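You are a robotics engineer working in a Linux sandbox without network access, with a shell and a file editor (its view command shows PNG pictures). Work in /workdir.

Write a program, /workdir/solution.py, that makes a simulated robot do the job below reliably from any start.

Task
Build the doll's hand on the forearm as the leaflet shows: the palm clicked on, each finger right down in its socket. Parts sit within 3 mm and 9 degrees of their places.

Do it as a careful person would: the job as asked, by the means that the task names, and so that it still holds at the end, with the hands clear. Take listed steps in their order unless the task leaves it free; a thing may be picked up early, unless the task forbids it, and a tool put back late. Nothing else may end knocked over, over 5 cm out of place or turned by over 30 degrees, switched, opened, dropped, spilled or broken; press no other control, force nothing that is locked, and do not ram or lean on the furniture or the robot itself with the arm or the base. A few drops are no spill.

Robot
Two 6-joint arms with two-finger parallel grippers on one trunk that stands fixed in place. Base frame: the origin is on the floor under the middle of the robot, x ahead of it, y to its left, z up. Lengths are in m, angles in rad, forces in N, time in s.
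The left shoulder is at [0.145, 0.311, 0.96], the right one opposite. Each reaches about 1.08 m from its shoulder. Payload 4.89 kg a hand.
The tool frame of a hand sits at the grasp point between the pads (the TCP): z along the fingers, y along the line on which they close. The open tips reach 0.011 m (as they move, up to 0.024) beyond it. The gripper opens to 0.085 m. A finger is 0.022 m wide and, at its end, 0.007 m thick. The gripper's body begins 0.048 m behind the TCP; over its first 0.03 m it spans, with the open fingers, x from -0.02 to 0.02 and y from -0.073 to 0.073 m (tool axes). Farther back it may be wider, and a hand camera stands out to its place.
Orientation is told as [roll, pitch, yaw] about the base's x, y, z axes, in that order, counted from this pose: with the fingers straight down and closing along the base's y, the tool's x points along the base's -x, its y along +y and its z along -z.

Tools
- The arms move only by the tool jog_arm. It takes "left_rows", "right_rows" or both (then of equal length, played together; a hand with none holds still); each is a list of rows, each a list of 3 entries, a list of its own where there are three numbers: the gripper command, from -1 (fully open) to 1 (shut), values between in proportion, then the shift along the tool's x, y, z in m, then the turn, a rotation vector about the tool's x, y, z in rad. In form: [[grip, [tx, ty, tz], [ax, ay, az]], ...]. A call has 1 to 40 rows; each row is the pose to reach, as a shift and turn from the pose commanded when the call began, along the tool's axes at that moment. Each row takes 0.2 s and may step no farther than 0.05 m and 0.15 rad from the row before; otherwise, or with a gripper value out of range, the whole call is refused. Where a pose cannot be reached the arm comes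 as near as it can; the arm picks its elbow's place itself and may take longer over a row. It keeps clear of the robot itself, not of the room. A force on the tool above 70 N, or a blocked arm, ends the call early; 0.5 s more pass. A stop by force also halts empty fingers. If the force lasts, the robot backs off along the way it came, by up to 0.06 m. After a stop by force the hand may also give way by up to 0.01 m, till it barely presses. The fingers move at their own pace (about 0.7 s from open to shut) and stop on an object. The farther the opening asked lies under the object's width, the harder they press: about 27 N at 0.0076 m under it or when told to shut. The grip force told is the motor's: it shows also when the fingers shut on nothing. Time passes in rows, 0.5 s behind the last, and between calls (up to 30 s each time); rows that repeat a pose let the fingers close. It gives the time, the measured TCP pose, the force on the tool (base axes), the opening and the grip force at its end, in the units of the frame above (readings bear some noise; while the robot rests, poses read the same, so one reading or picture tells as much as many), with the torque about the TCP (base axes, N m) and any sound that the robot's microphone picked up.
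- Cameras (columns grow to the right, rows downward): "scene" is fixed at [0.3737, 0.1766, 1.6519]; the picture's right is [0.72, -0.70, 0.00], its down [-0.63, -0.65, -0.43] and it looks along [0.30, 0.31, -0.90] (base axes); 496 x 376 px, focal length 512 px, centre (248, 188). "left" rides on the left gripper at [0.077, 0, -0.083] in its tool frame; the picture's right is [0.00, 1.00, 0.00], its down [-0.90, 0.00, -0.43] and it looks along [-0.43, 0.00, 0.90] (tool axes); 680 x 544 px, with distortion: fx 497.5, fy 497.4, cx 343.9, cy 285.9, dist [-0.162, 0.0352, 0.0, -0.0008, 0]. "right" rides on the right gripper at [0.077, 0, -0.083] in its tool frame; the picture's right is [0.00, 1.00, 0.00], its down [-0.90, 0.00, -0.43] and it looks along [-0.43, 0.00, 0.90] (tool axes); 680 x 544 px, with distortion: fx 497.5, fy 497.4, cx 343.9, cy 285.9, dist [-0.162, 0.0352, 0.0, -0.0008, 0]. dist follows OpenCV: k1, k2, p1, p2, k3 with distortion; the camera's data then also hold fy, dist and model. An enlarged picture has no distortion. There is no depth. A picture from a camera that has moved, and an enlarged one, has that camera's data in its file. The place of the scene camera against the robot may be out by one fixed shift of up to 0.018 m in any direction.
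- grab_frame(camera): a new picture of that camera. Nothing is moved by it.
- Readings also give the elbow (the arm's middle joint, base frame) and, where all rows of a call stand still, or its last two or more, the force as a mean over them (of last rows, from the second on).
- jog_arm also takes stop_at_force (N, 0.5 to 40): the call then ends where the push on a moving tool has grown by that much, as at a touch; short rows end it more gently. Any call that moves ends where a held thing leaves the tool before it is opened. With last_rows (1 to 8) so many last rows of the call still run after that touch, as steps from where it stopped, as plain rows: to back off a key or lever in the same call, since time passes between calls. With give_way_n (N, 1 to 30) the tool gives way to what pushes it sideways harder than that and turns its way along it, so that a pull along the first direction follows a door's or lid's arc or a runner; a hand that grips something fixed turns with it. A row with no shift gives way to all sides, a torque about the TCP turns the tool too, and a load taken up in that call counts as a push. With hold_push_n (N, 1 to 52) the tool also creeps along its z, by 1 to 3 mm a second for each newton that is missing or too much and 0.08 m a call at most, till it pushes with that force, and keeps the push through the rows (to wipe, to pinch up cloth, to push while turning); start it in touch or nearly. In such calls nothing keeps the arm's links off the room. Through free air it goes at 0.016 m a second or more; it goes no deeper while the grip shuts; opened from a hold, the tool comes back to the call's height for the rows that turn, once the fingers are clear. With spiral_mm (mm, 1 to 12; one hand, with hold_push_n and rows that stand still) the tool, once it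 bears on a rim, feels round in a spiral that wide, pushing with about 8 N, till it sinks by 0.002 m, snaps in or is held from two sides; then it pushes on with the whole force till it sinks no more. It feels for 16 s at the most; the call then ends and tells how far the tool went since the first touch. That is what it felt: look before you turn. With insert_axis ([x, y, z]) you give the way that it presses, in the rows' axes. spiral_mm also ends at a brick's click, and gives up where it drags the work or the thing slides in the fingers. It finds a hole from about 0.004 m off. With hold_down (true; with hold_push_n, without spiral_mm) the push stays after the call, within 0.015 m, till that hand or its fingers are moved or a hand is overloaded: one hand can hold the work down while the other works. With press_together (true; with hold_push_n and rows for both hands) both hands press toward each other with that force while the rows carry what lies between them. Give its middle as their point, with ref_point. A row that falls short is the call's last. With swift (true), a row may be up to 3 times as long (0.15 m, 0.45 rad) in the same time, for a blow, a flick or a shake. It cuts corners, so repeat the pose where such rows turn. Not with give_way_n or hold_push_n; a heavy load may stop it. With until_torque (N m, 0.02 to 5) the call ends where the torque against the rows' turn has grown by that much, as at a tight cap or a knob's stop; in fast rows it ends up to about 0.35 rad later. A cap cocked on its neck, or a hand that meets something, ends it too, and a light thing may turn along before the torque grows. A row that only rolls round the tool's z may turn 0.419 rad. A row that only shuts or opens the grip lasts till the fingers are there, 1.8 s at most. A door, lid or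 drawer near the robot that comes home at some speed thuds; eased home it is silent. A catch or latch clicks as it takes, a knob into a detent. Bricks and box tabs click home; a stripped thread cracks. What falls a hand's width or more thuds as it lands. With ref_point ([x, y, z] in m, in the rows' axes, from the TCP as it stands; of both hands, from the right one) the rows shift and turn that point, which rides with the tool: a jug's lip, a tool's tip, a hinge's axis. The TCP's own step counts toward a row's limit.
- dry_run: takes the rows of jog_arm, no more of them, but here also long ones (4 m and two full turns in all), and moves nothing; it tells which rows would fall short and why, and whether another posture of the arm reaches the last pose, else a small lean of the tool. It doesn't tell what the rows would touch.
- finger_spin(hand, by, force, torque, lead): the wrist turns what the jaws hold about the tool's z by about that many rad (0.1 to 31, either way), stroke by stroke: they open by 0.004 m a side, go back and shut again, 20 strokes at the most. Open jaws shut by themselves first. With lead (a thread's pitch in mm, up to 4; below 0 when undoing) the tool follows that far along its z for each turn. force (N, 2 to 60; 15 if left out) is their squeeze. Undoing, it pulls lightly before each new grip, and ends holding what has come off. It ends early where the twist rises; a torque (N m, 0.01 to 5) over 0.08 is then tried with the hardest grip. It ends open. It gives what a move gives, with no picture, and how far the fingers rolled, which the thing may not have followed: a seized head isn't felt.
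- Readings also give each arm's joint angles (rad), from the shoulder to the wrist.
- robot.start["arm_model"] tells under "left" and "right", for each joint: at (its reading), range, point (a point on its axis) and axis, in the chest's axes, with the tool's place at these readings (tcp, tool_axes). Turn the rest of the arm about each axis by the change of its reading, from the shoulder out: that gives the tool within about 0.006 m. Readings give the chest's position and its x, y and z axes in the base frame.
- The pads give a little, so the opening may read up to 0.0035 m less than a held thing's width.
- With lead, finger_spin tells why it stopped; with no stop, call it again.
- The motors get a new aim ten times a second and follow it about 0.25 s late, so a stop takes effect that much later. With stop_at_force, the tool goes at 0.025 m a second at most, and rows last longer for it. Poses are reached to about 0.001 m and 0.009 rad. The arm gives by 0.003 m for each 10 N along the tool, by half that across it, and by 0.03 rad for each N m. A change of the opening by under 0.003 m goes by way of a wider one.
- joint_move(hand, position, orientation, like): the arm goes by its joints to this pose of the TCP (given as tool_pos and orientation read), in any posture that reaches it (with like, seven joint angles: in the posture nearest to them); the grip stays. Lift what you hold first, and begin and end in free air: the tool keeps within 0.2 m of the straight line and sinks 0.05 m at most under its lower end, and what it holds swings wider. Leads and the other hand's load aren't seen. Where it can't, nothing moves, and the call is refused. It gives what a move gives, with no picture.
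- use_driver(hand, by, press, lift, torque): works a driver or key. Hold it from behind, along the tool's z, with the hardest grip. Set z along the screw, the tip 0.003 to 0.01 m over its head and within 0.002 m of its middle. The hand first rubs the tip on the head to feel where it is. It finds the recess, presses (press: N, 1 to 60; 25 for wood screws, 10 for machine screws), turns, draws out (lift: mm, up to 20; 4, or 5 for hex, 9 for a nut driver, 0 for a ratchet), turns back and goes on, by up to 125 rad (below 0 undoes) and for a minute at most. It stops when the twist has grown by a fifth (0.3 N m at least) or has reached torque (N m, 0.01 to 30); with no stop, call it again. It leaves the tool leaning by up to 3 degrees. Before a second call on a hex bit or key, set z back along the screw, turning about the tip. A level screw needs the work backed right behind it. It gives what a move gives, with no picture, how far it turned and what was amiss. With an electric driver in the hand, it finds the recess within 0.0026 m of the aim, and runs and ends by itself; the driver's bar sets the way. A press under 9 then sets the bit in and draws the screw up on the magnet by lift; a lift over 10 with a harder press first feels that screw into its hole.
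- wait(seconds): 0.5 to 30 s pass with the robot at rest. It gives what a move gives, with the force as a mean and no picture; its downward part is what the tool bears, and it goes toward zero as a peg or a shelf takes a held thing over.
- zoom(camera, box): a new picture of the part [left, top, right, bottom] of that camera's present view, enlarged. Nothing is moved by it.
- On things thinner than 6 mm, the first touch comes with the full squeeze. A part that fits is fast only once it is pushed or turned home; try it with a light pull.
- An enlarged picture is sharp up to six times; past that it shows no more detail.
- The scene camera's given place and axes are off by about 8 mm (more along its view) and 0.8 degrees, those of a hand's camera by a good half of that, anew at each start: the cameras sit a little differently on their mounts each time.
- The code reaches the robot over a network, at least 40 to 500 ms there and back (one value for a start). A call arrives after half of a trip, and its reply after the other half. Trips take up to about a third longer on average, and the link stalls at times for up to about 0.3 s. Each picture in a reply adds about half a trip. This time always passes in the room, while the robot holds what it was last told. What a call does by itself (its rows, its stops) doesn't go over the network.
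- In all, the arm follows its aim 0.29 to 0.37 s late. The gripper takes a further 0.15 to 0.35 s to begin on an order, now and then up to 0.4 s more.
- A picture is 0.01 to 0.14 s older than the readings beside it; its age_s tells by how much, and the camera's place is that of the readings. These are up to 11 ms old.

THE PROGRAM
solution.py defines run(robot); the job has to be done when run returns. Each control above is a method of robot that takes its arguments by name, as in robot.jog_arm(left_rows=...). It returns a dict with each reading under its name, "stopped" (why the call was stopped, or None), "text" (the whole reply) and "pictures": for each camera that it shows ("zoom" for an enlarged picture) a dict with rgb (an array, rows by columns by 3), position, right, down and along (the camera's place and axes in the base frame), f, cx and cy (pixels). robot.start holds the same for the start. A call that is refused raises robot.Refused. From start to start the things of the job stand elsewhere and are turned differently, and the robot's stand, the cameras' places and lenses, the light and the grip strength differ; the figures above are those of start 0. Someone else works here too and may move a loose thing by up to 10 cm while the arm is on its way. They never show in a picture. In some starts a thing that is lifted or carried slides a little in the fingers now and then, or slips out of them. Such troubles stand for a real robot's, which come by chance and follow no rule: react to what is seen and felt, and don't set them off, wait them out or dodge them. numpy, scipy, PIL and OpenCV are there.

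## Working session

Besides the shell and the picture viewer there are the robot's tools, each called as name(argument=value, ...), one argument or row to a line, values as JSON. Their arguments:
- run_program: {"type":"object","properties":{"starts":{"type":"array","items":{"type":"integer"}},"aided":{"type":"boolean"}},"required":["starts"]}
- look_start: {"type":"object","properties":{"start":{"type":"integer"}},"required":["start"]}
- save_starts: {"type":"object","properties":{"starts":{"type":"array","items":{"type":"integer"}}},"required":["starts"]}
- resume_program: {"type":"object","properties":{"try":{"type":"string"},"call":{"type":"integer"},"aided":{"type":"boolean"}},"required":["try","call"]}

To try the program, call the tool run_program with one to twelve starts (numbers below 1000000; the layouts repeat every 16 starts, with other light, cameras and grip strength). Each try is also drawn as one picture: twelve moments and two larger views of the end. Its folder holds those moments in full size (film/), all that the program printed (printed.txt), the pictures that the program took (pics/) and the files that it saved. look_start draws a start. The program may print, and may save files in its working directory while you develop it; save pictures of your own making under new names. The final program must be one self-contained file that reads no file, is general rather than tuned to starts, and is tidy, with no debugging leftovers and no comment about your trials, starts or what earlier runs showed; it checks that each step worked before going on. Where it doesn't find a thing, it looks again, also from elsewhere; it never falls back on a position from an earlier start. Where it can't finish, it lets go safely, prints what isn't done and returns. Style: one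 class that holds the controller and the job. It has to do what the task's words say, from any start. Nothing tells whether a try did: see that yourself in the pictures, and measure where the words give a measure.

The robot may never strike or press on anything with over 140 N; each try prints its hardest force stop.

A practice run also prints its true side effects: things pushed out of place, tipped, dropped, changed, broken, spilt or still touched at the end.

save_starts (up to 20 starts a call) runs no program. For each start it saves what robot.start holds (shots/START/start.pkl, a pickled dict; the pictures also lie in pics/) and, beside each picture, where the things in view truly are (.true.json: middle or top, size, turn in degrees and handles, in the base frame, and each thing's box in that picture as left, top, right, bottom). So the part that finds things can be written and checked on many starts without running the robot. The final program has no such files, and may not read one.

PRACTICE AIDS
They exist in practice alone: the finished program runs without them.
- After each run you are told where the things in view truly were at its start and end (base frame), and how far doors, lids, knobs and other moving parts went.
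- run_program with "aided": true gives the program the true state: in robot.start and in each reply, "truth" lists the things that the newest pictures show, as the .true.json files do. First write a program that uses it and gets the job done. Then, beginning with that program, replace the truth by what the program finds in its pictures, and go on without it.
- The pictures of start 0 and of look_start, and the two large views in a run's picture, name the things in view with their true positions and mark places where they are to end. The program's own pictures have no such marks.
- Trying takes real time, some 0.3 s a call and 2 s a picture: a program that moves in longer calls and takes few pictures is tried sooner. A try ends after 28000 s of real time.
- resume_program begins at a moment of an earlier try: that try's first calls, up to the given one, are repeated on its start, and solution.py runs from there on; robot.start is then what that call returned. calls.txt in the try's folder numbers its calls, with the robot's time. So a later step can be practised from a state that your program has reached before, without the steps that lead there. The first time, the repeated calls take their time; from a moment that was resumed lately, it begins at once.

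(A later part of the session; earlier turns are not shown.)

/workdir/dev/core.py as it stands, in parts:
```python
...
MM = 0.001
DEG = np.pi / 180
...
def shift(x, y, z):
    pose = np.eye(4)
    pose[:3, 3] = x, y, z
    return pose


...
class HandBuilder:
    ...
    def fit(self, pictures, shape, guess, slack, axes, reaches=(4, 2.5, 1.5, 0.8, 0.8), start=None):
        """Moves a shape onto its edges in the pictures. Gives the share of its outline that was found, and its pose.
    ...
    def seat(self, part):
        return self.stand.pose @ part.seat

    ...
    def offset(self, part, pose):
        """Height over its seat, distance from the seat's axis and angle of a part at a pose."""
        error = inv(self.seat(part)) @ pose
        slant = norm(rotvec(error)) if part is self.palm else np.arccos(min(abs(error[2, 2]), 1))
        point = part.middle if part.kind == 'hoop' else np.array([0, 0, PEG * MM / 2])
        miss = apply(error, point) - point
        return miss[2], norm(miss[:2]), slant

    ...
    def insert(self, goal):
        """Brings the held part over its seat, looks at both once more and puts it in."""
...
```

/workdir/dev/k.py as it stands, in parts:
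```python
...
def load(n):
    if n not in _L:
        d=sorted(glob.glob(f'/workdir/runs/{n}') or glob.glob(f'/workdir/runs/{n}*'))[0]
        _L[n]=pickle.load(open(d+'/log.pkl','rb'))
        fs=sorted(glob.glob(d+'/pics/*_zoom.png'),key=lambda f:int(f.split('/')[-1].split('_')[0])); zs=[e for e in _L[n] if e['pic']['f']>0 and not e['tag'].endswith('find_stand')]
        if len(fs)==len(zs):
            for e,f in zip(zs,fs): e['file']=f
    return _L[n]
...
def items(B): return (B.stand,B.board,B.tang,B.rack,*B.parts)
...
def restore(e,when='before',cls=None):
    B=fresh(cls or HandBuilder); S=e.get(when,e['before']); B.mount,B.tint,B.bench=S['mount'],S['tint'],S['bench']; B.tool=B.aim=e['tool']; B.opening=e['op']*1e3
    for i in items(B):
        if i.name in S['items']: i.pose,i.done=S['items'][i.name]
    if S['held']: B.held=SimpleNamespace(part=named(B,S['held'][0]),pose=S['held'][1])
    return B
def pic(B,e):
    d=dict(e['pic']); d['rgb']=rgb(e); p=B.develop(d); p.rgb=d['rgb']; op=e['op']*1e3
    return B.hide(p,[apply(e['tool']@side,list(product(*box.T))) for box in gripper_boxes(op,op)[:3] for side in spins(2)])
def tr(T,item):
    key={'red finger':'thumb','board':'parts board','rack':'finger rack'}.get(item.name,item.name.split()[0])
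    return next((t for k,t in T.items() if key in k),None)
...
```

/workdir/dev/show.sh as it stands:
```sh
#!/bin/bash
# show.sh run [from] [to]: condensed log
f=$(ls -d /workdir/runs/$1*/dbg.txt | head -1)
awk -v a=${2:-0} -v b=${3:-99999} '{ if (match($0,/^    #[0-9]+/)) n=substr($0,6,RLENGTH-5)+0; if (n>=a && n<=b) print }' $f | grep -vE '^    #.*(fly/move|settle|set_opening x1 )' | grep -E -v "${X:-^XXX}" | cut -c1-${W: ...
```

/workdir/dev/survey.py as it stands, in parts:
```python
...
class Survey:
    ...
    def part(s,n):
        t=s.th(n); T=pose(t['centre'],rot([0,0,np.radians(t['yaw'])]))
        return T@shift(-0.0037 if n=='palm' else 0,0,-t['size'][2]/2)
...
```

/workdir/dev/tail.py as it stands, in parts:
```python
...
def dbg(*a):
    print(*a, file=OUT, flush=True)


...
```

```bash
cd /workdir/dev; cat k.py; cat tail.py | head -150; cat x_drop.py x_drop2.py
```

```text
import sys,time,json,glob,re,pickle; sys.path.insert(0,'/workdir/dev')
from core import *
from sheet import sheet
np.set_printoptions(suppress=True,precision=2,linewidth=170)
class Fake:
    class Refused(Exception): pass
    def __init__(s,k=0): s.start=pickle.load(open(f'/workdir/shots/{k}/start.pkl','rb'))
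_L={}
def load(n):
    if n not in _L:
        d=sorted(glob.glob(f'/workdir/runs/{n}') or glob.glob(f'/workdir/runs/{n}*'))[0]
        _L[n]=pickle.load(open(d+'/log.pkl','rb'))
        fs=sorted(glob.glob(d+'/pics/*_zoom.png'),key=lambda f:int(f.split('/')[-1].split('_')[0])); zs=[e for e in _L[n] if e['pic']['f']>0 and not e['tag'].endswith('find_stand')]
        if len(fs)==len(zs):
            for e,f in zip(zs,fs): e['file']=f
    return _L[n]
def rgb(e):
    p=e['pic']
    if 'png' in p: return cv2.imdecode(p['png'],1)
    if 'rgb' in p: return p['rgb']
    return (cv2.imread(e['file']) if 'file' in e else cv2.imdecode(p['jpg'],1))[...,::-1].copy()
def items(B): return (B.stand,B.board,B.tang,B.rack,*B.parts)
def named(B,name): return next(i for i in items(B) if i.name.startswith(name))
_B={}
def fresh(cls=HandBuilder):
    if cls not in _B: _B[cls]=cls(Fake())
    B=copy(_B[cls]); m={id(i):copy(i) for i in items(B)}
    for k,v in list(vars(B).items()):
        if id(v) in m: setattr(B,k,m[id(v)])
    B.parts=[m[id(i)] for i in B.parts]; B.fingers=[m[id(i)] for i in B.fingers]; B.failed_grasps=[]
    for i in m.values(): i.false_leads=[]; i.lain=[]
    return B
def restore(e,when='before',cls=None):
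    B=fresh(cls or HandBuilder); S=e.get(when,e['before']); B.mount,B.tint,B.bench=S['mount'],S['tint'],S['bench']; B.tool=B.aim=e['tool']; B.opening=e['op']*1e3
    for i in items(B):
        if i.name in S['items']: i.pose,i.done=S['items'][i.name]
    if S['held']: B.held=SimpleNamespace(part=named(B,S['held'][0]),pose=S['held'][1])
    return B
def pic(B,e):
    d=dict(e['pic']); d['rgb']=rgb(e); p=B.develop(d); p.rgb=d['rgb']; op=e['op']*1e3
    return B.hide(p,[apply(e['tool']@side,list(product(*box.T))) for box in gripper_boxes(op,op)[:3] for side in spins(2)])
def tr(T,item):
    key={'red finger':'thumb','board':'parts board','rack':'finger rack'}.get(item.name,item.name.split()[0])
    return next((t for k,t in T.items() if key in k),None)
def err(T,item,pose):
    t=tr(T,item)
    if pose is None: return 'None'
    if t is None: return '%s'%(pose[:3,3]*1e3)
    c=apply(pose,[0.0037*(item.name=='palm'),0,t['size'][2]/2])
    return '%s tilt %.0f/%d yaw %.0f/%d'%(((c-t['centre'])*1e3).round(1),np.arccos(np.clip(pose[2,2],-1,1))/DEG,t['tilt'],np.arctan2(pose[1,0],pose[0,0])/DEG,t['yaw'])
def draw(B,p,things,gain=1.3):
    im=np.clip(p.rgb*gain,0,255).astype(np.uint8).copy(); im[p.hidden,2]=160
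    for shape,pose in things:
        if pose is None: continue
        for c,P,px,n in B.outline(p,shape,pose):
            for q in px: cv2.circle(im,(int(q[0]*16),int(q[1]*16)),20,(0,255,0) if c not in('green','teal') else (255,0,255),-1,cv2.LINE_AA,4)
    return im
def overlay(e,when='after'):
    B=restore(e,when); p=pic(B,e)
    th=[(i.shape,B.tool@B.held.pose if B.held and B.held.part is i else i.pose) for i in items(B)]
    return draw(B,p,th)
if __name__=='__main__':   # k.py run:idx,idx-idx run:regex ... [cols w]
    S=[]; num=[int(a) for a in sys.argv[1:] if a.isdigit()]
    for a in sys.argv[1:]:
        if ':' not in a: continue
        n,q=a.split(':'); L=load(n)
        if q[0].isdigit():
            for r in q.split(','):
                r=[int(x) for x in r.split('-')]; S+=[(n,i,L[i]) for i in range(r[0],r[-1]+1)]
        else: S+=[(n,i,e) for i,e in enumerate(L) if re.search(q,e['part']+' '+e['tag'])]
    raw='raw' in sys.argv
    sheet([np.clip(rgb(e)*1.3,0,255).astype(np.uint8) if raw else overlay(e) for _,_,e in S[:24]],[f"{n}:{i} {e['part']} {e['tag'].split('/')[-1]}" for n,i,e in S],cols=num[0] if num else 3,w=num[1] if len(num)>1 else 560,flip=True)


# ---------------------------------------------------------------- development only
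import base64, sys, time, pickle, traceback, builtins
np.set_printoptions(suppress=True, precision=1, linewidth=200)
OUT = None
HOOKS = {}
MAXCALLS = 520
RESUME = None
MAIN = lambda B: B.run()


def dbg(*a):
    print(*a, file=OUT, flush=True)


class Spy:
    def __init__(s, robot):
        s.robot, s.start, s.Refused, s.n, s.T, s.t, s.log, s.B = robot, robot.start, robot.Refused, 0, {}, 0, [], None
        s.note(robot.start)
        s.states = {}

    def note(s, r):
        s.t = r.get('t', s.t)
        for t in r.get('truth') or []:
            s.T[t['name']] = dict(t, at=s.t)

    def __getattr__(s, name):
        def call(**kw):
            if s.n >= MAXCALLS:
                raise RuntimeError('call budget')
            s.states[s.n] = s.B.state()
            try:
                r = getattr(s.robot, name)(**kw)
            except s.Refused as e:
                dbg('      REFUSED', name, e)
                raise
            s.n += 1
            s.note(r)
            B = s.B
            chain = '/'.join(f.name for f in traceback.extract_stack()[:-1] if hasattr(HandBuilder, f.name) and f.name not in ('run', 'build_hand', 'attempt', 'snap', 'jog'))
            if r.get('pictures') and name in ('zoom', 'grab_frame'):
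                p = dict(next(iter(r['pictures'].values())))
                p['jpg'] = cv2.imencode('.jpg', p.pop('rgb')[..., ::-1], [cv2.IMWRITE_JPEG_QUALITY, 93, cv2.IMWRITE_JPEG_SAMPLING_FACTOR, cv2.IMWRITE_JPEG_SAMPLING_FACTOR_444])[1]
                s.log.append(dict(n=s.n, tag=chain, pic=p, tool=B.tool.copy(), op=B.opening / 1e3, T={k: dict(v) for k, v in s.T.items()}, t=s.t, before=B.state(), part=B.now))
                dbg(f'    #{s.n} t={s.t:.0f} PIC[{len(s.log) - 1}] {chain}')
            elif name == 'jog_arm' and 'left_rows' in kw:
                row = kw['left_rows'][-1]
                goal = B.aim @ shift(*row[1]) @ turn(*row[2])
                tool = shift(*r['left_tool_pos'])
                tool[:3, :3] = Rotation.from_euler('xyz', r['left_orientation']).as_matrix() @ DOWN[:3, :3]
                e = inv(goal) @ tool
                opt = {k: v for k, v in kw.items() if k not in ('left_rows', 'insert_axis')}
                dbg(f'    #{s.n} t={s.t:.0f} {chain.split("/", 1)[-1]} x{len(kw["left_rows"])} at', tool[:3, 3] * 1e3, 'rpy', np.degrees(r['left_orientation']).round(), 'err', e[:3, 3] * 1e3, (rotvec(e) * 1e3).round(),
                    'F', r['left_force'], 'op', r['left_opening'], opt or '', r['stopped'] or '', r.get('heard') or '')
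                if 'hold_push_n' in kw or norm(e[:3, 3]) > 0.01 and not opt:
                    dbg('       TEXT', r['text'].split('left_tool_pos')[0][:400].replace('\n', ' | '), r['left_joint angles'])
            else:
                dbg(f'    #{s.n} t={s.t:.0f} {name}', r.get('stopped') or '')
            return r
        return call


class Dev(HandBuilder):
    now = ''

    def items(s):
        return (s.stand, s.board, s.tang, s.rack, *s.parts)

    def state(s):
        return dict(mount=s.mount.copy(), tint=s.tint, bench=s.bench, items={i.name: (None if i.pose is None else i.pose.copy(), i.done) for i in s.items()}, pressed=[i.name for i in s.items() if i.pressed],
                    held=s.held and (s.held.part.name, s.held.pose.copy(), s.held.grip, s.held.taken), grip=s.grip, aim=s.aim.copy(), last_seen={i.name: i.last_seen for i in s.items()})

    def restore(s, S, reply):
        s.read(reply)
        s.mount, s.tint, s.bench, s.aim, s.grip = S['mount'], S['tint'], S['bench'], s.tool, S.get('grip', 1)
        for i in s.items():
            i.pose, i.done = S['items'].get(i.name, (None, False))
            i.last_seen = S.get('last_seen', {}).get(i.name)
            i.pressed = i.done or i.name in S.get("pressed", ())
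        if S['held']:
            part = next(p for p in s.parts if p.name == S['held'][0])
            s.held = SimpleNamespace(part=part, pose=S['held'][1], grip=S['held'][2] if len(S['held']) > 2 else part.grips[0], taken=S['held'][3] if len(S['held']) > 2 else part.pose)
        s.park_right_arm = s.get_bearings = lambda: None
        s.is_bare = lambda place: s.overview is not None and HandBuilder.is_bare(s, place)

    def truth(s, item):
        key = {'red finger': 'thumb', 'board': 'parts board', 'rack': 'finger rack'}.get(item.name, item.name.split()[0])
        return next((t for k, t in s.robot.T.items() if key in k), None)

    def err(s, item, pose):
        t = s.truth(item)
        if pose is None:
            return 'None'
        c = apply(pose, [0.0037 * (item.name == 'palm'), 0, (t['size'][2] / 2 if t else 0)])
        mine = 'tilt %.0f yaw %.0f' % (np.arccos(np.clip(pose[2, 2], -1, 1)) / DEG, np.arctan2(pose[1, 0], pose[0, 0]) / DEG)
        return f"{(c - t['centre']) * 1e3} {mine} (true {t['tilt']} {t['yaw']:.0f} age {s.robot.t - t['at']:.0f})" if t else f'{c * 1e3} {mine}'

    def build(s, part):
        s.now = part.name
        dbg('=====', part.name)
        super().build(part)

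    def attempt(s, step, *a):
        try:
            step(*a)
            return True
        except (Setback, s.robot.Refused) as e:
            dbg('  SETBACK', e)
            print(f'#{s.robot.n} setback: {e}')
            return False

    def fit(s, *a, **k):
        s.q, pose = super().fit(*a, **k)
        s.qs = getattr(s, 'qs', [])[-8:] + [round(s.q, 2)]
        return s.q, pose


def after(name, say):
    def method(s, *a, **k):
        t0 = time.process_time()
        r = getattr(HandBuilder, name)(s, *a, **k)
        try:
            dbg(f'  {name} [{time.process_time() - t0:.1f}s]', say(s, r, *a, **k))
        except Exception as e:
            dbg('  ', name, 'say failed', repr(e))
        if s.robot.log:
            s.robot.log[-1]['after'] = s.state()
        if name in HOOKS:
            HOOKS[name](s, r, *a)
        return r
    if hasattr(HandBuilder, name):
        setattr(Dev, name, method)


after('find_stand', lambda s, r: (s.err(s.stand, s.stand.pose), s.tint))
after('calibrate', lambda s, r: f'{s.err(s.stand, s.stand.pose)} mount {s.mount[:3, 3] * 1e3} {rotvec(s.mount) * 1e3} q {s.qs[-5:]}')
after('find_front', lambda s, r: s.err(s.stand, s.stand.pose))
after('follow_stand', lambda s, r: s.err(s.stand, s.stand.pose))
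after('track_stand', lambda s, r, *a: f'{r} q {s.q:.2f} {s.err(s.stand, s.stand.pose)}')
after('track_held', lambda s, r, *a: f'q {s.qs[-3:]} in hand {s.held.pose[:3, 3] * 1e3} moved {(s.held.pose @ s.held.grip.pose)[:3, 3] * 1e3} {rotvec(s.held.pose @ s.held.grip.pose) / DEG} vs truth {s.err(s.held.part, s.tool @ s.held.pose)}')
after('take_stock', lambda s, r, *a, **k: '\n' + '\n'.join(f'        {i.name}: {s.err(i, i.pose)}' for i in s.items()[1:] if not i.done and i.pose is not None))
after('inspect', lambda s, r, part, *a: f'{part.name} {s.err(part, part.pose)}')
after('plan', lambda s, r, part: r and f'lie {r.lie} awk {r.awkward} leeway {r.grip.leeway} run {r.grip.run_in} cost {r.grip.cost:.1f} opening {r.grip.opening} in part {r.grip.pose[:3, 3] * 1e3} z {r.grip.pose[:3, 2].round(2).tolist()} take {s.posture(r.start @ r.grip.pose)[0] / DEG} put {s.posture(r.goal @ r.grip.pose)[0] / DEG}')
after('ring_lean', lambda s, r: f'{norm(r) / DEG:.1f} {r / DEG} true {s.truth(s.ring) and s.truth(s.ring)["tilt"]} finger {s.truth(s.fingers[3]) and s.truth(s.fingers[3])["tilt"]} q {s.qs[-2:]}')
after('make_room', lambda s, r, *a: f'slid {s.stand.slid * 1e3} {s.rack.slid * 1e3}')
after('grasp', lambda s, r, part, *a: f'op {s.opening:.1f} {s.err(part, s.tool @ s.held.pose)}')
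after('push_home', lambda s, r, goal: f'{r} at {(inv(s.stand.pose @ goal) @ s.tool @ s.held.pose)[:3, 3] * 1e3} {s.sounds}')
after('check', lambda s, r, *a: '\n' + '\n'.join(f'        {p.name}: done {p.done} offset {np.array(s.offset(p, p.pose)) / [MM, MM, DEG]} {s.err(p, p.pose)}' for p in s.parts if p.pose is not None and (p.done or p is a[0])) + f' q {s.qs}')



DROPS = {'cuff', 'palm', 'pink finger', 'red finger', 'green finger', 'yellow finger', 'purple finger', 'ring'}
MAXCALLS = 800


def drop_lift(s):
    HandBuilder.lift(s)
    part = s.held.part
    if part.name in DROPS and not RESUME_DONE(s, part):
        DROPS.discard(part.name)
        rng = np.random.default_rng(int(abs(s.robot.start['left_tool_pos'][0]) * 1e5 + s.robot.start['pictures']['left']['f'] * 100) + s.robot.n)
        top = apply(s.stand.pose, [0, 0, 0.1])
        roll = s.posture(s.aim)[0][3]
        heading = s.posture(s.stand.pose @ DOWN)[0][0]
        target = s.view(top + apply(turn(0, 0, heading + 0.8), [0.05, 0, 0]), 0.2, 0.42, 0.8)
        here = s.aloft(s.aim)
        s.move(here)
        pose = s.aloft(next(s.between(here, target, [rng.uniform(0.3, 1)])))
        s.move(pose)
        s.grip, s.held = 1 - 2 * (s.held.grip.width + 10) / 85, None
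        s.jog([s.aim] * 4)
        s.grip, part.pose, part.last_seen = -1.0, None, s.tool[:3, 3]
        raise Setback(f'DROP the {part.name}')


RESUME_DONE = lambda s, part: False
Dev.lift = drop_lift


def drop_attempt(s, step, *a):
    try:
        step(*a)
        return True
    except (Setback, s.robot.Refused) as e:
        dbg('  SETBACK', e)
        s.notes.append(' '.join(w for w in str(e).split() if w not in ('the', 'is', 'finger', 'there') and w not in s.now.split())[:22])
        return False


Dev.attempt = drop_attempt


def MAIN(B):
    B.notes = []
    B.park_right_arm()
    B.get_bearings()
    for part in list(B.parts):
        if part.done or part is B.ring and not B.fingers[3].done:
            continue
        B.notes, n0 = [], B.robot.n
        try:
            for k in range(8):
                if not B.attempt(B.build, part):
                    B.attempt(B.recover)
                elif part.done:
                    B.failed_grasps = []
                    break
                else:
                    B.notes.append('.')
        except GiveUp as e:
            B.notes.append('LOST')
        t = B.truth(part)
        print(f"{part.name.split()[0]} #{n0} {'ok' if part.done else 'FAIL %s t%d' % ([round(c * 1e3) for c in t['centre']], t['tilt'])}", '|'.join(n for n in B.notes if n != 'DROP'), end='; ')
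        if not part.done:
            B.failed_grasps = []
            if part is B.palm:
                break
            B.parts.remove(part)
            part.pose = None
    print([p.name for p in B.parts if not p.done])


Dev.lift = HandBuilder.lift


def drop_insert(s, goal):
    part = s.held.part
    if part.name not in DROPS:
        return HandBuilder.insert(s, goal)
    DROPS.discard(part.name)
    rng = np.random.default_rng(int(s.robot.start['pictures']['left']['f'] * 100) + s.robot.n)
    s.look_over_stand(goal)
    aside = shift(*rng.normal(0, 0.004 if part is s.cuff else 0.001, 2), 0)
    s.fly(aside @ s.holding_at(s.stand.pose @ goal, part.entry + 0.045))
    s.creep(aside @ s.holding_at(s.stand.pose @ goal, part.entry + rng.uniform(0.007, 0.045)))
    s.grip, s.held = 1 - 2 * (s.held.grip.width + 10) / 85, None
    s.jog([s.aim] * 4)
    s.grip, part.pose, part.last_seen = -1.0, None, s.tool[:3, 3]
    raise Setback(f'DROP the {part.name}')


Dev.insert = drop_insert
MAXCALLS = 900
```

```bash
cd /workdir/dev; W=230 ./show.sh 041_start90 70 135 | head -130
```

```text
    #70 t=142 PIC[24] place/grasp
    #71 t=143 place/grasp/creep/move x4 at [661.7 374.3 869.9] rpy [-2.  1. 22.] err [-0.5 -0.6  0.8] [ 3. -4. -2.] F [0.7, 0.0, -0.2] op 0.0487 {'stop_at_force': 6}  
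    #72 t=146 place/grasp/creep/move x6 at [661.5 374.4 840.2] rpy [-2.  1. 22.] err [-0.8  0.4  0.5] [ 3. -3. -2.] F [0.2, -0.1, -0.2] op 0.0487 {'stop_at_force': 6}  
    #73 t=148 place/grasp/set_opening x4 at [661.4 374.4 840.2] rpy [-1.  1. 22.] err [-0.5  0.3  0.4] [-4.  4. -2.] F [-0.3, -0.3, 0.1] op 0.0393   
  grasp [0.1s] op 39.3 [-0.3 -0.4  2.7] tilt 2 yaw 22 (true 36 -62 age 0)
    #74 t=151 place/lift/move x15 at [660.3 376.  886.2] rpy [-1.  1. 22.] err [ 0.7  0.9 -1.7] [-1.  3. -1.] F [-0.2, -0.7, -0.5] op 0.0393   
    #77 t=154 PIC[25] place/insert/look_over_stand
  track_held [0.0s] q [0.2, 0.26, 0.23] in hand [ 0.7  0.  23.5] moved [ 0.7  0.  -0.5] [0. 0. 0.] vs truth [0.  0.4 2.1] tilt 1 yaw 7 (true 36 -78 age 0)
  track_stand [0.1s] True q 0.84 [ 0.6 -0.3  1.4] tilt 0 yaw -68 (true 0 -69 age 0)
    #79 t=158 place/insert/creep/move x7 at [664.8 375.1 868.5] rpy [0. 0. 7.] err [ 0.6 -0.6 -0.5] [-2.  0. -2.] F [0.0, 0.3, 1.5] op 0.0393 {'stop_at_force': 6}  
    #80 t=158 PIC[26] place/insert
  track_held [0.0s] q [0.23, 0.25, 0.19] in hand [ 0.7  0.  23.5] moved [ 0.7  0.  -0.5] [0. 0. 0.] vs truth [0.1 0.1 2. ] tilt 0 yaw 7 (true 37 -78 age 0)
  track_stand [0.0s] True q 0.79 [ 0.  -0.5  1.4] tilt 0 yaw -69 (true 0 -69 age 0)
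    #81 t=160 place/insert/creep/move x3 at [665.  375.2 864.3] rpy [0. 0. 6.] err [-0.3 -0.4 -0.3] [0. 0. 4.] F [0.2, 0.5, -0.1] op 0.0393 {'stop_at_force': 6}  
    #82 t=169 place/insert/push_home x40 at [661.7 374.4 843.7] rpy [-0.  1.  6.] err [ 3.2 -0.7 20.4] [ 5. 12.  4.] F [-0.5, 0.7, 0.3] op 0.0393 {'hold_push_n': 4, 'give_way_n': 1}  
       TEXT t: 168.6 |  [-0.15, 0.466, 0.0, 1.805, 2.258, 1.566, -0.044]
    #83 t=174 place/insert/push_home x40 at [661.1 374.6 840.1] rpy [-0.  0.  7.] err [0.5 0.3 3.6] [  0. -12. -12.] F [1.3, -0.3, 1.3] op 0.0393 {'hold_push_n': 4, 'spiral_mm': 2.5} stopped in row 24 (left hand): it sank an
       TEXT t: 173.8 |  [-0.15, 0.468, 0.0, 1.819, 2.286, 1.566, -0.033]
  push_home [0.0s] True at [-3.7 -0.7 12.1] 
    #84 t=176 place/let_go/set_opening x3 at [661.1 374.6 840.1] rpy [-0.  0.  7.] err [0. 0. 0.] [-0.  0.  0.] F [-0.8, 0.1, 0.5] op 0.0481   
    #85 t=177 place/let_go x6 at [661.2 376.2 891.4] rpy [-0.  0.  7.] err [-0.3  1.3  0.7] [-0.  0.  0.] F [0.1, 0.5, 1.0] op 0.0481   
    #87 t=180 PIC[27] place/check
  track_stand [0.1s] True q 0.85 [-0.1 -0.3  1.4] tilt 0 yaw -68 (true 0 -69 age 0)
  check [0.1s] 
        cuff: done True offset [2.7 0.1 0.5] [ 2.9  0.8 -6.8] tilt 0 yaw -68 (true 35 -78 age 0) q [0.25, 0.19, 0.79, 0.79, 0.85, 0.85, 0.4, 0.4, 0.39]
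===== palm
    #89 t=184 PIC[28] locate/inspect/look_twice
    #91 t=186 PIC[29] locate/inspect/look_twice
  take_stock [0.2s] 
        board: [0.9 0.6 0.9] tilt 0 yaw 81 (true 0 -99 age 0)
        tang: [699.5 243.5 735.6] tilt 1 yaw 82
        palm: [ 0.7  0.1 -0.7] tilt 1 yaw -139 (true 0 -139 age 0)
        pink finger: [-0.1  0.8 -0.5] tilt 0 yaw 1 (true 0 -92 age 0)
        ring: [ 0.1 -0.5 -1.2] tilt 3 yaw 36 (true 0 -3 age 0)
  inspect [2.7s] palm [ 0.7  0.1 -0.7] tilt 1 yaw -139 (true 0 -139 age 0)
  plan [0.1s] lie None awk False leeway 0.002 run 0.04 cost 3.0 opening 26 in part [ 0.   0.  46.9] z [0.0, 0.0, -1.0] take [-8.5  0.6  0.2 49.3] put [  8.5  -0.    0.  103.2]
    #94 t=197 place/grasp/fly/creep/move x12 at [775.6 179.5 816.7] rpy [ 1.  0. 41.] err [-0.6 -0.  -0.6] [ 1.  2. -2.] F [-0.8, 0.1, -0.2] op 0.0265 {'stop_at_force': 6}  
    #95 t=197 PIC[30] place/grasp
    #96 t=199 place/grasp/creep/move x4 at [773.8 179.7 807.1] rpy [ 1.  0. 41.] err [ 0.7  1.2 -0.8] [ 1.  2. -1.] F [0.1, -0.6, -0.1] op 0.0265 {'stop_at_force': 6}  
    #97 t=201 place/grasp/creep/move x7 at [774.9 178.1 775.6] rpy [ 1.  0. 41.] err [ 0.8 -1.1  0.6] [ 1.  2. -1.] F [0.2, 1.1, -0.4] op 0.0265 {'stop_at_force': 6}  
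    #98 t=203 place/grasp/set_opening x4 at [774.9 178.  775.6] rpy [ 1. -0. 41.] err [ 0.7 -0.9  0.5] [-5. -6. -1.] F [-0.1, -0.5, 0.8] op 0.0169   
  grasp [0.1s] op 16.9 [ 0.6  0.4 -0.6] tilt 1 yaw -139 (true 0 -138 age 0)
    #99 t=205 place/lift/move x7 at [775.6 178.4 796.1] rpy [ 1. -0. 41.] err [-0.2 -0.6 -0.1] [-3. -4. -1.] F [-0.2, -0.2, 0.4] op 0.0169   
    #102 t=211 PIC[31] place/look_over_stand
  track_held [0.1s] q [0.69, 0.69, 0.69] in hand [ 0.1 -0.1 51.7] moved [-1.4 -0.1  4.8] [ 0.   1.8 -0.1] vs truth [-0.2  0.4 -2.6] tilt 3 yaw -63 (true 2 -63 age 0)
  track_stand [0.0s] True q 0.92 [ 0.1 -0.2  1.4] tilt 0 yaw -68 (true 0 -69 age 0)
    #104 t=214 place/creep/move x4 at [662.7 375.  923.5] rpy [  0.  -2. 112.] err [-0.4  0.4 -1.1] [-2.  0. -3.] F [-0.4, -0.1, -0.7] op 0.0162 {'stop_at_force': 6}  
    #105 t=216 place x4 at [662.7 374.9 922.7] rpy [  0.  -2. 112.] err [-0.2  0.3 -0.1] [-1.  0. -2.] F [-0.3, 0.7, -0.4] op 0.026   
  SETBACK DROP the palm
    #107 t=221 PIC[32] recover/follow_stand
  track_stand [0.2s] True q 0.61 [ 0.1 -0.1  1.4] tilt 0 yaw -68 (true 0 -69 age 0)
  follow_stand [0.8s] [ 0.1 -0.1  1.4] tilt 0 yaw -68 (true 0 -69 age 0)
===== palm
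    #109 t=224 PIC[33] check
  track_stand [0.0s] True q 0.87 [-0.3 -0.4  1.4] tilt 0 yaw -68 (true 0 -69 age 0)
  check [0.1s] 
        cuff: done True offset [2.7 0.3 0.5] [ 2.9  0.8 -6.8] tilt 0 yaw -68 (true 32 -78 age 0) q [0.61, 0.61, 0.6, 0.61, 0.87, 0.87, 0.36, 0.39, 0.19]
    #111 t=228 PIC[34] locate
  take_stock [10.0s] 
        board: [-0.8  1.1  0.8] tilt 0 yaw 81 (true 0 -99 age 0)
        tang: [699.9 243.6 735.6] tilt 1 yaw 81
        rack: [ 0.1 -1.   0.8] tilt 0 yaw 88 (true 0 -92 age 0)
        palm: [ 51.4  -3.  -86.5] tilt 104 yaw -109 (true 16 -70 age 0)
        pink finger: [ 0.7  0.4 -0.6] tilt 0 yaw 0 (true 0 -92 age 0)
        red finger: [ 0.8 -0.1 -0.7] tilt 0 yaw -2 (true 0 -92 age 0)
        green finger: [ 1.   0.3 -1. ] tilt 0 yaw 1 (true 0 -92 age 0)
        purple finger: [ 0.7  0.7 -1.1] tilt 0 yaw 15 (true 0 -92 age 0)
        ring: [ 0.7 -0.3 -1.2] tilt 2 yaw 37 (true 0 -3 age 0)
    #113 t=242 PIC[35] locate/inspect/look_twice
    #115 t=244 PIC[36] locate/inspect/look_twice
  take_stock [0.1s] 
        board: [-0.8  1.1  0.8] tilt 0 yaw 81 (true 0 -99 age 0)
        tang: [699.9 243.6 735.6] tilt 1 yaw 81
        rack: [ 0.1 -1.   0.8] tilt 0 yaw 88 (true 0 -92 age 0)
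        pink finger: [ 0.7  0.4 -0.6] tilt 0 yaw 0 (true 0 -92 age 0)
        red finger: [ 0.8 -0.1 -0.7] tilt 0 yaw -2 (true 0 -92 age 0)
        green finger: [ 1.   0.3 -1. ] tilt 0 yaw 1 (true 0 -92 age 0)
        purple finger: [ 0.7  0.7 -1.1] tilt 0 yaw 15 (true 0 -92 age 0)
        ring: [ 0.7 -0.3 -1.2] tilt 2 yaw 37 (true 0 -3 age 0)
  inspect [0.2s] palm None
    #117 t=255 PIC[37] locate/inspect/look_twice
    #119 t=257 PIC[38] locate/inspect/look_twice
  take_stock [1.1s] 
        board: [-0.8  1.1  0.8] tilt 0 yaw 81 (true 0 -99 age 0)
        tang: [699.9 243.6 735.6] tilt 1 yaw 81
        rack: [ 0.1 -1.   0.8] tilt 0 yaw 88 (true 0 -92 age 0)
        pink finger: [ 0.7  0.4 -0.6] tilt 0 yaw 0 (true 0 -92 age 0)
        red finger: [ 0.8 -0.1 -0.7] tilt 0 yaw -2 (true 0 -92 age 0)
        green finger: [ 1.   0.3 -1. ] tilt 0 yaw 1 (true 0 -92 age 0)
        purple finger: [ 0.7  0.7 -1.1] tilt 0 yaw 15 (true 0 -92 age 0)
        ring: [-0.2  0.1 -0.4] tilt 2 yaw 36 (true 0 -3 age 0)
  inspect [1.2s] palm None
    #121 t=268 PIC[39] locate/inspect/look_twice
    #123 t=270 PIC[40] locate/inspect/look_twice
  take_stock [0.1s] 
        board: [-0.8  1.1  0.8] tilt 0 yaw 81 (true 0 -99 age 0)
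        tang: [699.9 243.6 735.6] tilt 1 yaw 81
        rack: [ 0.1 -1.   0.8] tilt 0 yaw 88 (true 0 -92 age 0)
        pink finger: [ 0.7  0.4 -0.6] tilt 0 yaw 0 (true 0 -92 age 0)
        red finger: [ 0.8 -0.1 -0.7] tilt 0 yaw -2 (true 0 -92 age 0)
        green finger: [ 1.   0.3 -1. ] tilt 0 yaw 1 (true 0 -92 age 0)
        purple finger: [ 0.7  0.7 -1.1] tilt 0 yaw 15 (true 0 -92 age 0)
        ring: [-0.2  0.1 -0.4] tilt 2 yaw 36 (true 0 -3 age 0)
  inspect [0.3s] palm None
    #125 t=279 PIC[41] locate/inspect/look_twice
    #127 t=281 PIC[42] locate/inspect/look_twice
  take_stock [0.7s] 
        board: [-0.8  1.1  0.8] tilt 0 yaw 81 (true 0 -99 age 0)
        tang: [699.9 243.6 735.6] tilt 1 yaw 81
        rack: [ 0.1 -1.   0.8] tilt 0 yaw 88 (true 0 -92 age 0)
        pink finger: [ 0.7  0.4 -0.6] tilt 0 yaw 0 (true 0 -92 age 0)
        red finger: [ 0.8 -0.1 -0.7] tilt 0 yaw -2 (true 0 -92 age 0)
        green finger: [ 1.   0.3 -1. ] tilt 0 yaw 1 (true 0 -92 age 0)
        purple finger: [ 0.7  0.7 -1.1] tilt 0 yaw 15 (true 0 -92 age 0)
        ring: [-0.2  0.1 -0.4] tilt 2 yaw 36 (true 0 -3 age 0)
  inspect [0.8s] palm None
    #129 t=285 PIC[43] locate
  take_stock [3.7s] 
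        board: [-0.9  1.   0.8] tilt 0 yaw 81 (true 0 -99 age 0)
        tang: [699.9 243.5 735.6] tilt 2 yaw 82
        rack: [ 0.2 -0.9  0.8] tilt 0 yaw 88 (true 0 -92 age 0)
        palm: [ 199.7  -96.  -109. ] tilt 97 yaw 1 (true 16 -70 age 0)
        pink finger: [ 0.8  0.7 -0.6] tilt 0 yaw 0 (true 0 -92 age 0)
        red finger: [ 0.9 -0.  -0.7] tilt 1 yaw -2 (true 0 -92 age 0)
        green finger: [ 1.2  0.5 -1. ] tilt 0 yaw 1 (true 0 -92 age 0)
        purple finger: [ 0.8  0.9 -1.1] tilt 0 yaw 15 (true 0 -92 age 0)
        ring: [ 0.5  0.  -0.4] tilt 0 yaw 36 (true 0 -3 age 0)
    #131 t=291 PIC[44] locate/inspect/look_twice
    #133 t=294 PIC[45] locate/inspect/look_twice
  take_stock [0.5s] 
```

```bash
cd /workdir/dev; python3 k.py 041_start90:18,21,23-29 3 560; cat ../runs/041_start90/printed.txt
```

```text
cuff #18 ok slipped out; palm #87 FAIL [660, 372, 854] t16 not where it was|LOST; ['palm', 'pink finger', 'red finger', 'green finger', 'yellow finger', 'purple finger', 'ring']
calls 656 pictures 306 t 1916 cpu 965
```

View /workdir/v/a.png

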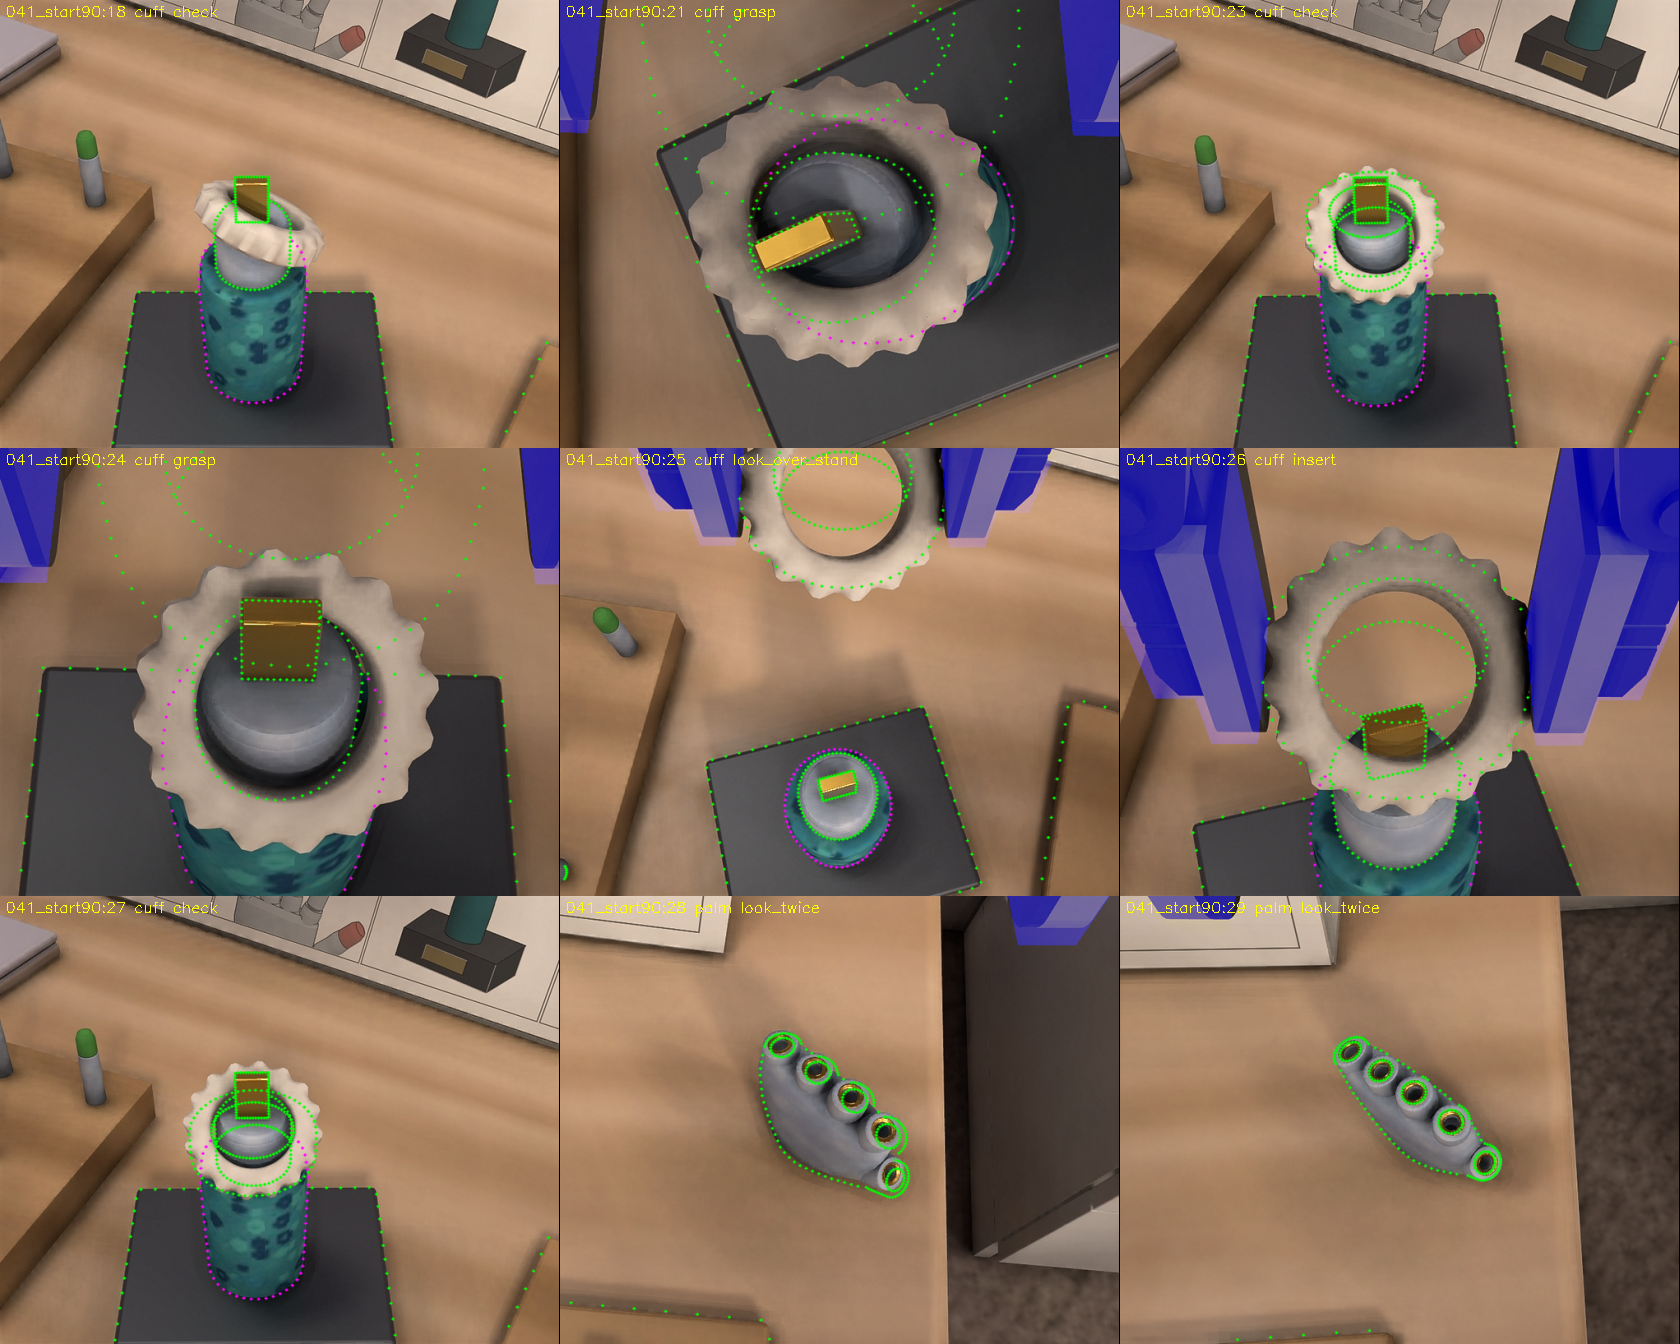

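```bash
cd /workdir/dev; cat > w1.py <<'E'
from k import *
import os
out=[]
for d in sorted(glob.glob('/workdir/runs/0[34]*')):
    if not os.path.exists(d+'/log.pkl'): continue
    n=os.path.basename(d)
    try: L=load(n)
    except Exception as ex: continue
    for i,e in enumerate(L):
        if e['part']=='cuff' and e['tag'].endswith('check'):
            B=restore(e,'after'); p=pic(B,e); part=B.cuff; seat=B.seat(part); B.held=None
            t=tr(e['T'],part)
            shape=[q for q in part.shape if q.kind!='hole']
            pr=[p],shape,seat,(0.7,0.7,5,4,4,2),seat@shift(0,0,6*MM)
            re_=np.geomspace(4,part.coarseness,5)
            q,pose=max((B.fit(*pr,re_,seat@shift(0,0,h*MM)) for h in (0,6,12)),key=first)
            pr2=[p],part.shape,seat,(0.7,0.7,5,4,4,2),seat@shift(0,0,6*MM)
            print(n,i,'q %.2f'%q,np.array(B.offset(part,pose))/[MM,MM,DEG], t and (round(t['centre'][2]*1e3),t['tilt'],round(e['t']-t['at'])))
    _L=sys.modules['k']._L; _L.clear()
E
python3 w1.py 2>&1 | sort -k4 -n | head -70
```

```text
040_start91 14 q 0.16 [7.42 0.17 0.54] (743, 0, 0)
031_start61 19 q 0.17 [7.23 0.16 0.51] (743, 0, 0)
031_start61 57 q 0.17 [7.19 0.17 0.48] (743, 0, 0)
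036_start113 14 q 0.17 [7.81 0.21 0.76] (761, 0, 0)
036_start118 14 q 0.17 [7.22 0.16 0.64] (752, 38, 0)
036_start121 14 q 0.17 [7.39 0.15 0.51] (735, 180, 0)
040_start118 14 q 0.17 [7.14 0.15 0.63] (741, 21, 0)
040_start94 14 q 0.17 [7.15 0.14 0.74] (739, 16, 0)
036_start115 14 q 0.18 [7.29 0.13 0.98] (735, 0, 0)
040_start115 14 q 0.18 [7.3  0.14 0.96] (735, 0, 0)
040_start81 14 q 0.18 [7.38 0.15 0.79] (735, 0, 0)
036_start126 14 q 0.19 [7.32 0.15 0.85] (761, 0, 0)
040_start87 14 q 0.19 [7.13 0.47 0.35] (740, 18, 0)
036_start123 14 q 0.22 [8.15 0.19 2.5 ] (830, 48, 0)
040_start84 14 q 0.24 [7.68 0.22 0.94] (735, 0, 0)
041_start92 15 q 0.26 [7.7  0.39 2.8 ] (819, 34, 0)
040_start93 14 q 0.27 [6.88 0.14 2.33] (819, 35, 0)
041_start85 17 q 0.29 [6.32 0.28 3.7 ] (819, 32, 0)
041_start83 15 q 0.33 [5.43 0.16 7.97] (819, 31, 0)
041_start90 18 q 0.33 [5.33 0.25 7.3 ] (819, 32, 0)
041_start89 15 q 0.34 [5.96 0.08 5.89] (819, 32, 0)
041_start95 15 q 0.34 [5.28 0.1  7.64] (819, 34, 0)
041_start86 19 q 0.35 [6.45 0.35 5.62] (819, 25, 0)
041_start88 18 q 0.38 [6.21 0.2  4.4 ] (818, 23, 0)
041_start90 27 q 0.40 [2.71 0.07 0.48] (819, 35, 0)
041_start90 23 q 0.41 [12.22  0.38  1.75] (819, 36, 0)
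031_start56 15 q 0.60 [-0.24  0.29  0.38] (809, 0, 0)
031_start75 15 q 0.60 [-0.12  0.16  0.16] (809, 0, 0)
031_start66 15 q 0.61 [-0.58  0.26  1.02] (809, 0, 0)
035_start104 15 q 0.61 [-0.22  0.37  0.68] (809, 0, 0)
035_start105 15 q 0.61 [-0.13  0.36  0.42] (809, 0, 0)
035_start97 15 q 0.61 [-0.55  0.15  1.06] (809, 0, 0)
036_start115 21 q 0.61 [-0.28  0.42  0.48] (809, 0, 0)
037_start118 17 q 0.61 [-0.51  0.1   0.59] (809, 0, 0)
031_start60 15 q 0.62 [-0.27  0.1   0.75] (809, 0, 0)
031_start63 15 q 0.62 [-0.04  0.27  0.12] (809, 0, 0)
031_start78 15 q 0.62 [0.22 0.15 0.82] (809, 0, 0)
032_start63 15 q 0.62 [-0.1   0.32  0.83] (809, 0, 0)
035_start100 15 q 0.62 [-0.08  0.5   1.16] (809, 0, 0)
035_start102 15 q 0.62 [-0.39  0.28  0.27] (809, 0, 0)
036_start126 21 q 0.62 [-0.5   0.3   0.81] (809, 0, 0)
038_start68 15 q 0.62 [-0.18  0.4   0.78] (809, 0, 0)
038_start72 15 q 0.62 [0.55 0.37 0.98] (809, 0, 0)
040_start115 21 q 0.62 [-0.27  0.12  0.2 ] (809, 0, 0)
040_start87 21 q 0.62 [-0.43  0.29  1.3 ] (809, 0, 0)
041_start88 24 q 0.62 [0.17 0.69 0.8 ] (809, 0, 0)
030_start62 15 q 0.63 [0.41 0.2  0.42] (809, 0, 0)
034_start74 18 q 0.63 [0.36 0.17 0.6 ] (809, 0, 0)
034_start82 15 q 0.63 [-0.09  0.22  0.17] (809, 0, 0)
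035_start107 15 q 0.63 [-0.04  0.38  1.02] (809, 0, 0)
035_start110 15 q 0.63 [-0.15  0.36  0.79] (809, 0, 0)
036_start113 21 q 0.63 [0.18 0.25 0.77] (809, 0, 0)
038_start80 17 q 0.63 [-0.25  0.32  0.54] (809, 0, 0)
040_start81 21 q 0.63 [0.13 0.15 0.33] (809, 0, 0)
040_start94 21 q 0.63 [-0.07  0.38  0.49] (809, 0, 0)
041_start92 21 q 0.63 [-0.11  0.53  0.75] (809, 0, 0)
030_start64 15 q 0.64 [0.14 0.15 0.2 ] (809, 0, 0)
031_start57 15 q 0.64 [0.44 0.14 0.41] (809, 0, 0)
032_start58 18 q 0.64 [0.21 0.51 0.07] (809, 0, 0)
032_start66 15 q 0.64 [-0.66  0.26  0.28] (809, 0, 0)
035_start101 20 q 0.64 [-0.15  0.31  0.58] (809, 0, 0)
035_start108 15 q 0.64 [0.26 0.58 0.75] (809, 0, 0)
035_start99 15 q 0.64 [0.05 0.21 0.87] (809, 0, 0)
036_start118 21 q 0.64 [0.33 0.42 1.22] (809, 0, 0)
041_start83 21 q 0.64 [0.62 0.19 1.18] (809, 0, 0)
031_start70 15 q 0.65 [0.76 0.32 0.78] (809, 0, 0)
032_start61 15 q 0.65 [0.02 0.36 0.31] (809, 0, 0)
034_start77 15 q 0.65 [0.33 0.43 1.65] (809, 0, 0)
034_start79 15 q 0.65 [0.71 0.15 0.78] (809, 0, 0)
035_start96 17 q 0.65 [0.38 0.5  0.45] (809, 0, 0)
```

```bash
cd /workdir/dev; python3 - <<'E'
import re
for l in open('/workdir/runs/041_start90/dbg.txt'):
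    m=re.search(r'F \[(.*?)\]',l)
    if m:
        f=[float(x) for x in m.group(1).split(',')]
        if max(map(abs,f))>2.2 or 'stopped' in l or 'thud' in l or 'knock' in l: print(l[:260].rstrip())
    if 'SETBACK' in l: print(l.rstrip())
E
python3 - <<'E'
import sys; sys.path.insert(0,'/workdir/dev')
from k import *
L=load('041_start90')
last=None
for i,e in enumerate(L):
    for k,t in e['T'].items():
        if 'leaflet' in k:
            c=tuple(np.round(t['centre'],3)),t['yaw'],t['tilt']
            if c!=last: print(i,e['n'],k,c,t['size'],e['tag'],e['tool'][:3,3].round(3)); last=c
E
```

```text
  SETBACK DROP the cuff
    #60 t=125 build/place/grasp/set_opening x4 at [675.9 368.9 836.9] rpy [19. 29.  7.] err [-0.1  0.6 -0.4] [-7. -1. -2.] F [0.6, 2.8, 2.9] op 0.0388
    #61 t=128 build/place/lift/move x15 at [691.4 359.7 864.4] rpy [18. 29.  7.] err [ 0.5 -0.1 10.9] [-1. -1. -2.] F [0.9, 0.2, -0.1] op 0.0002  stopped in row 13 (left hand): the held thing left the tool; the commanded pose is now the measured one
  SETBACK the cuff slipped out
    #83 t=174 build/place/insert/push_home x40 at [661.1 374.6 840.1] rpy [-0.  0.  7.] err [0.5 0.3 3.6] [  0. -12. -12.] F [1.3, -0.3, 1.3] op 0.0393 {'hold_push_n': 4, 'spiral_mm': 2.5} stopped in row 24 (left hand): it sank and bears again, or is held from
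  SETBACK DROP the palm
  SETBACK the palm is not where it was
3 8 hand leaflet ((np.float64(0.976), np.float64(0.385), np.float64(0.863)), -102.0, 0) [0.42, 0.193, 0.265] get_bearings/calibrate [0.68 0.38 0.95]
305 656 hand leaflet ((np.float64(0.983), np.float64(0.447), np.float64(0.863)), -102.0, 0) [0.42, 0.193, 0.265] build/build/locate/inspect/look_twice [0.94 0.21 0.92]
```

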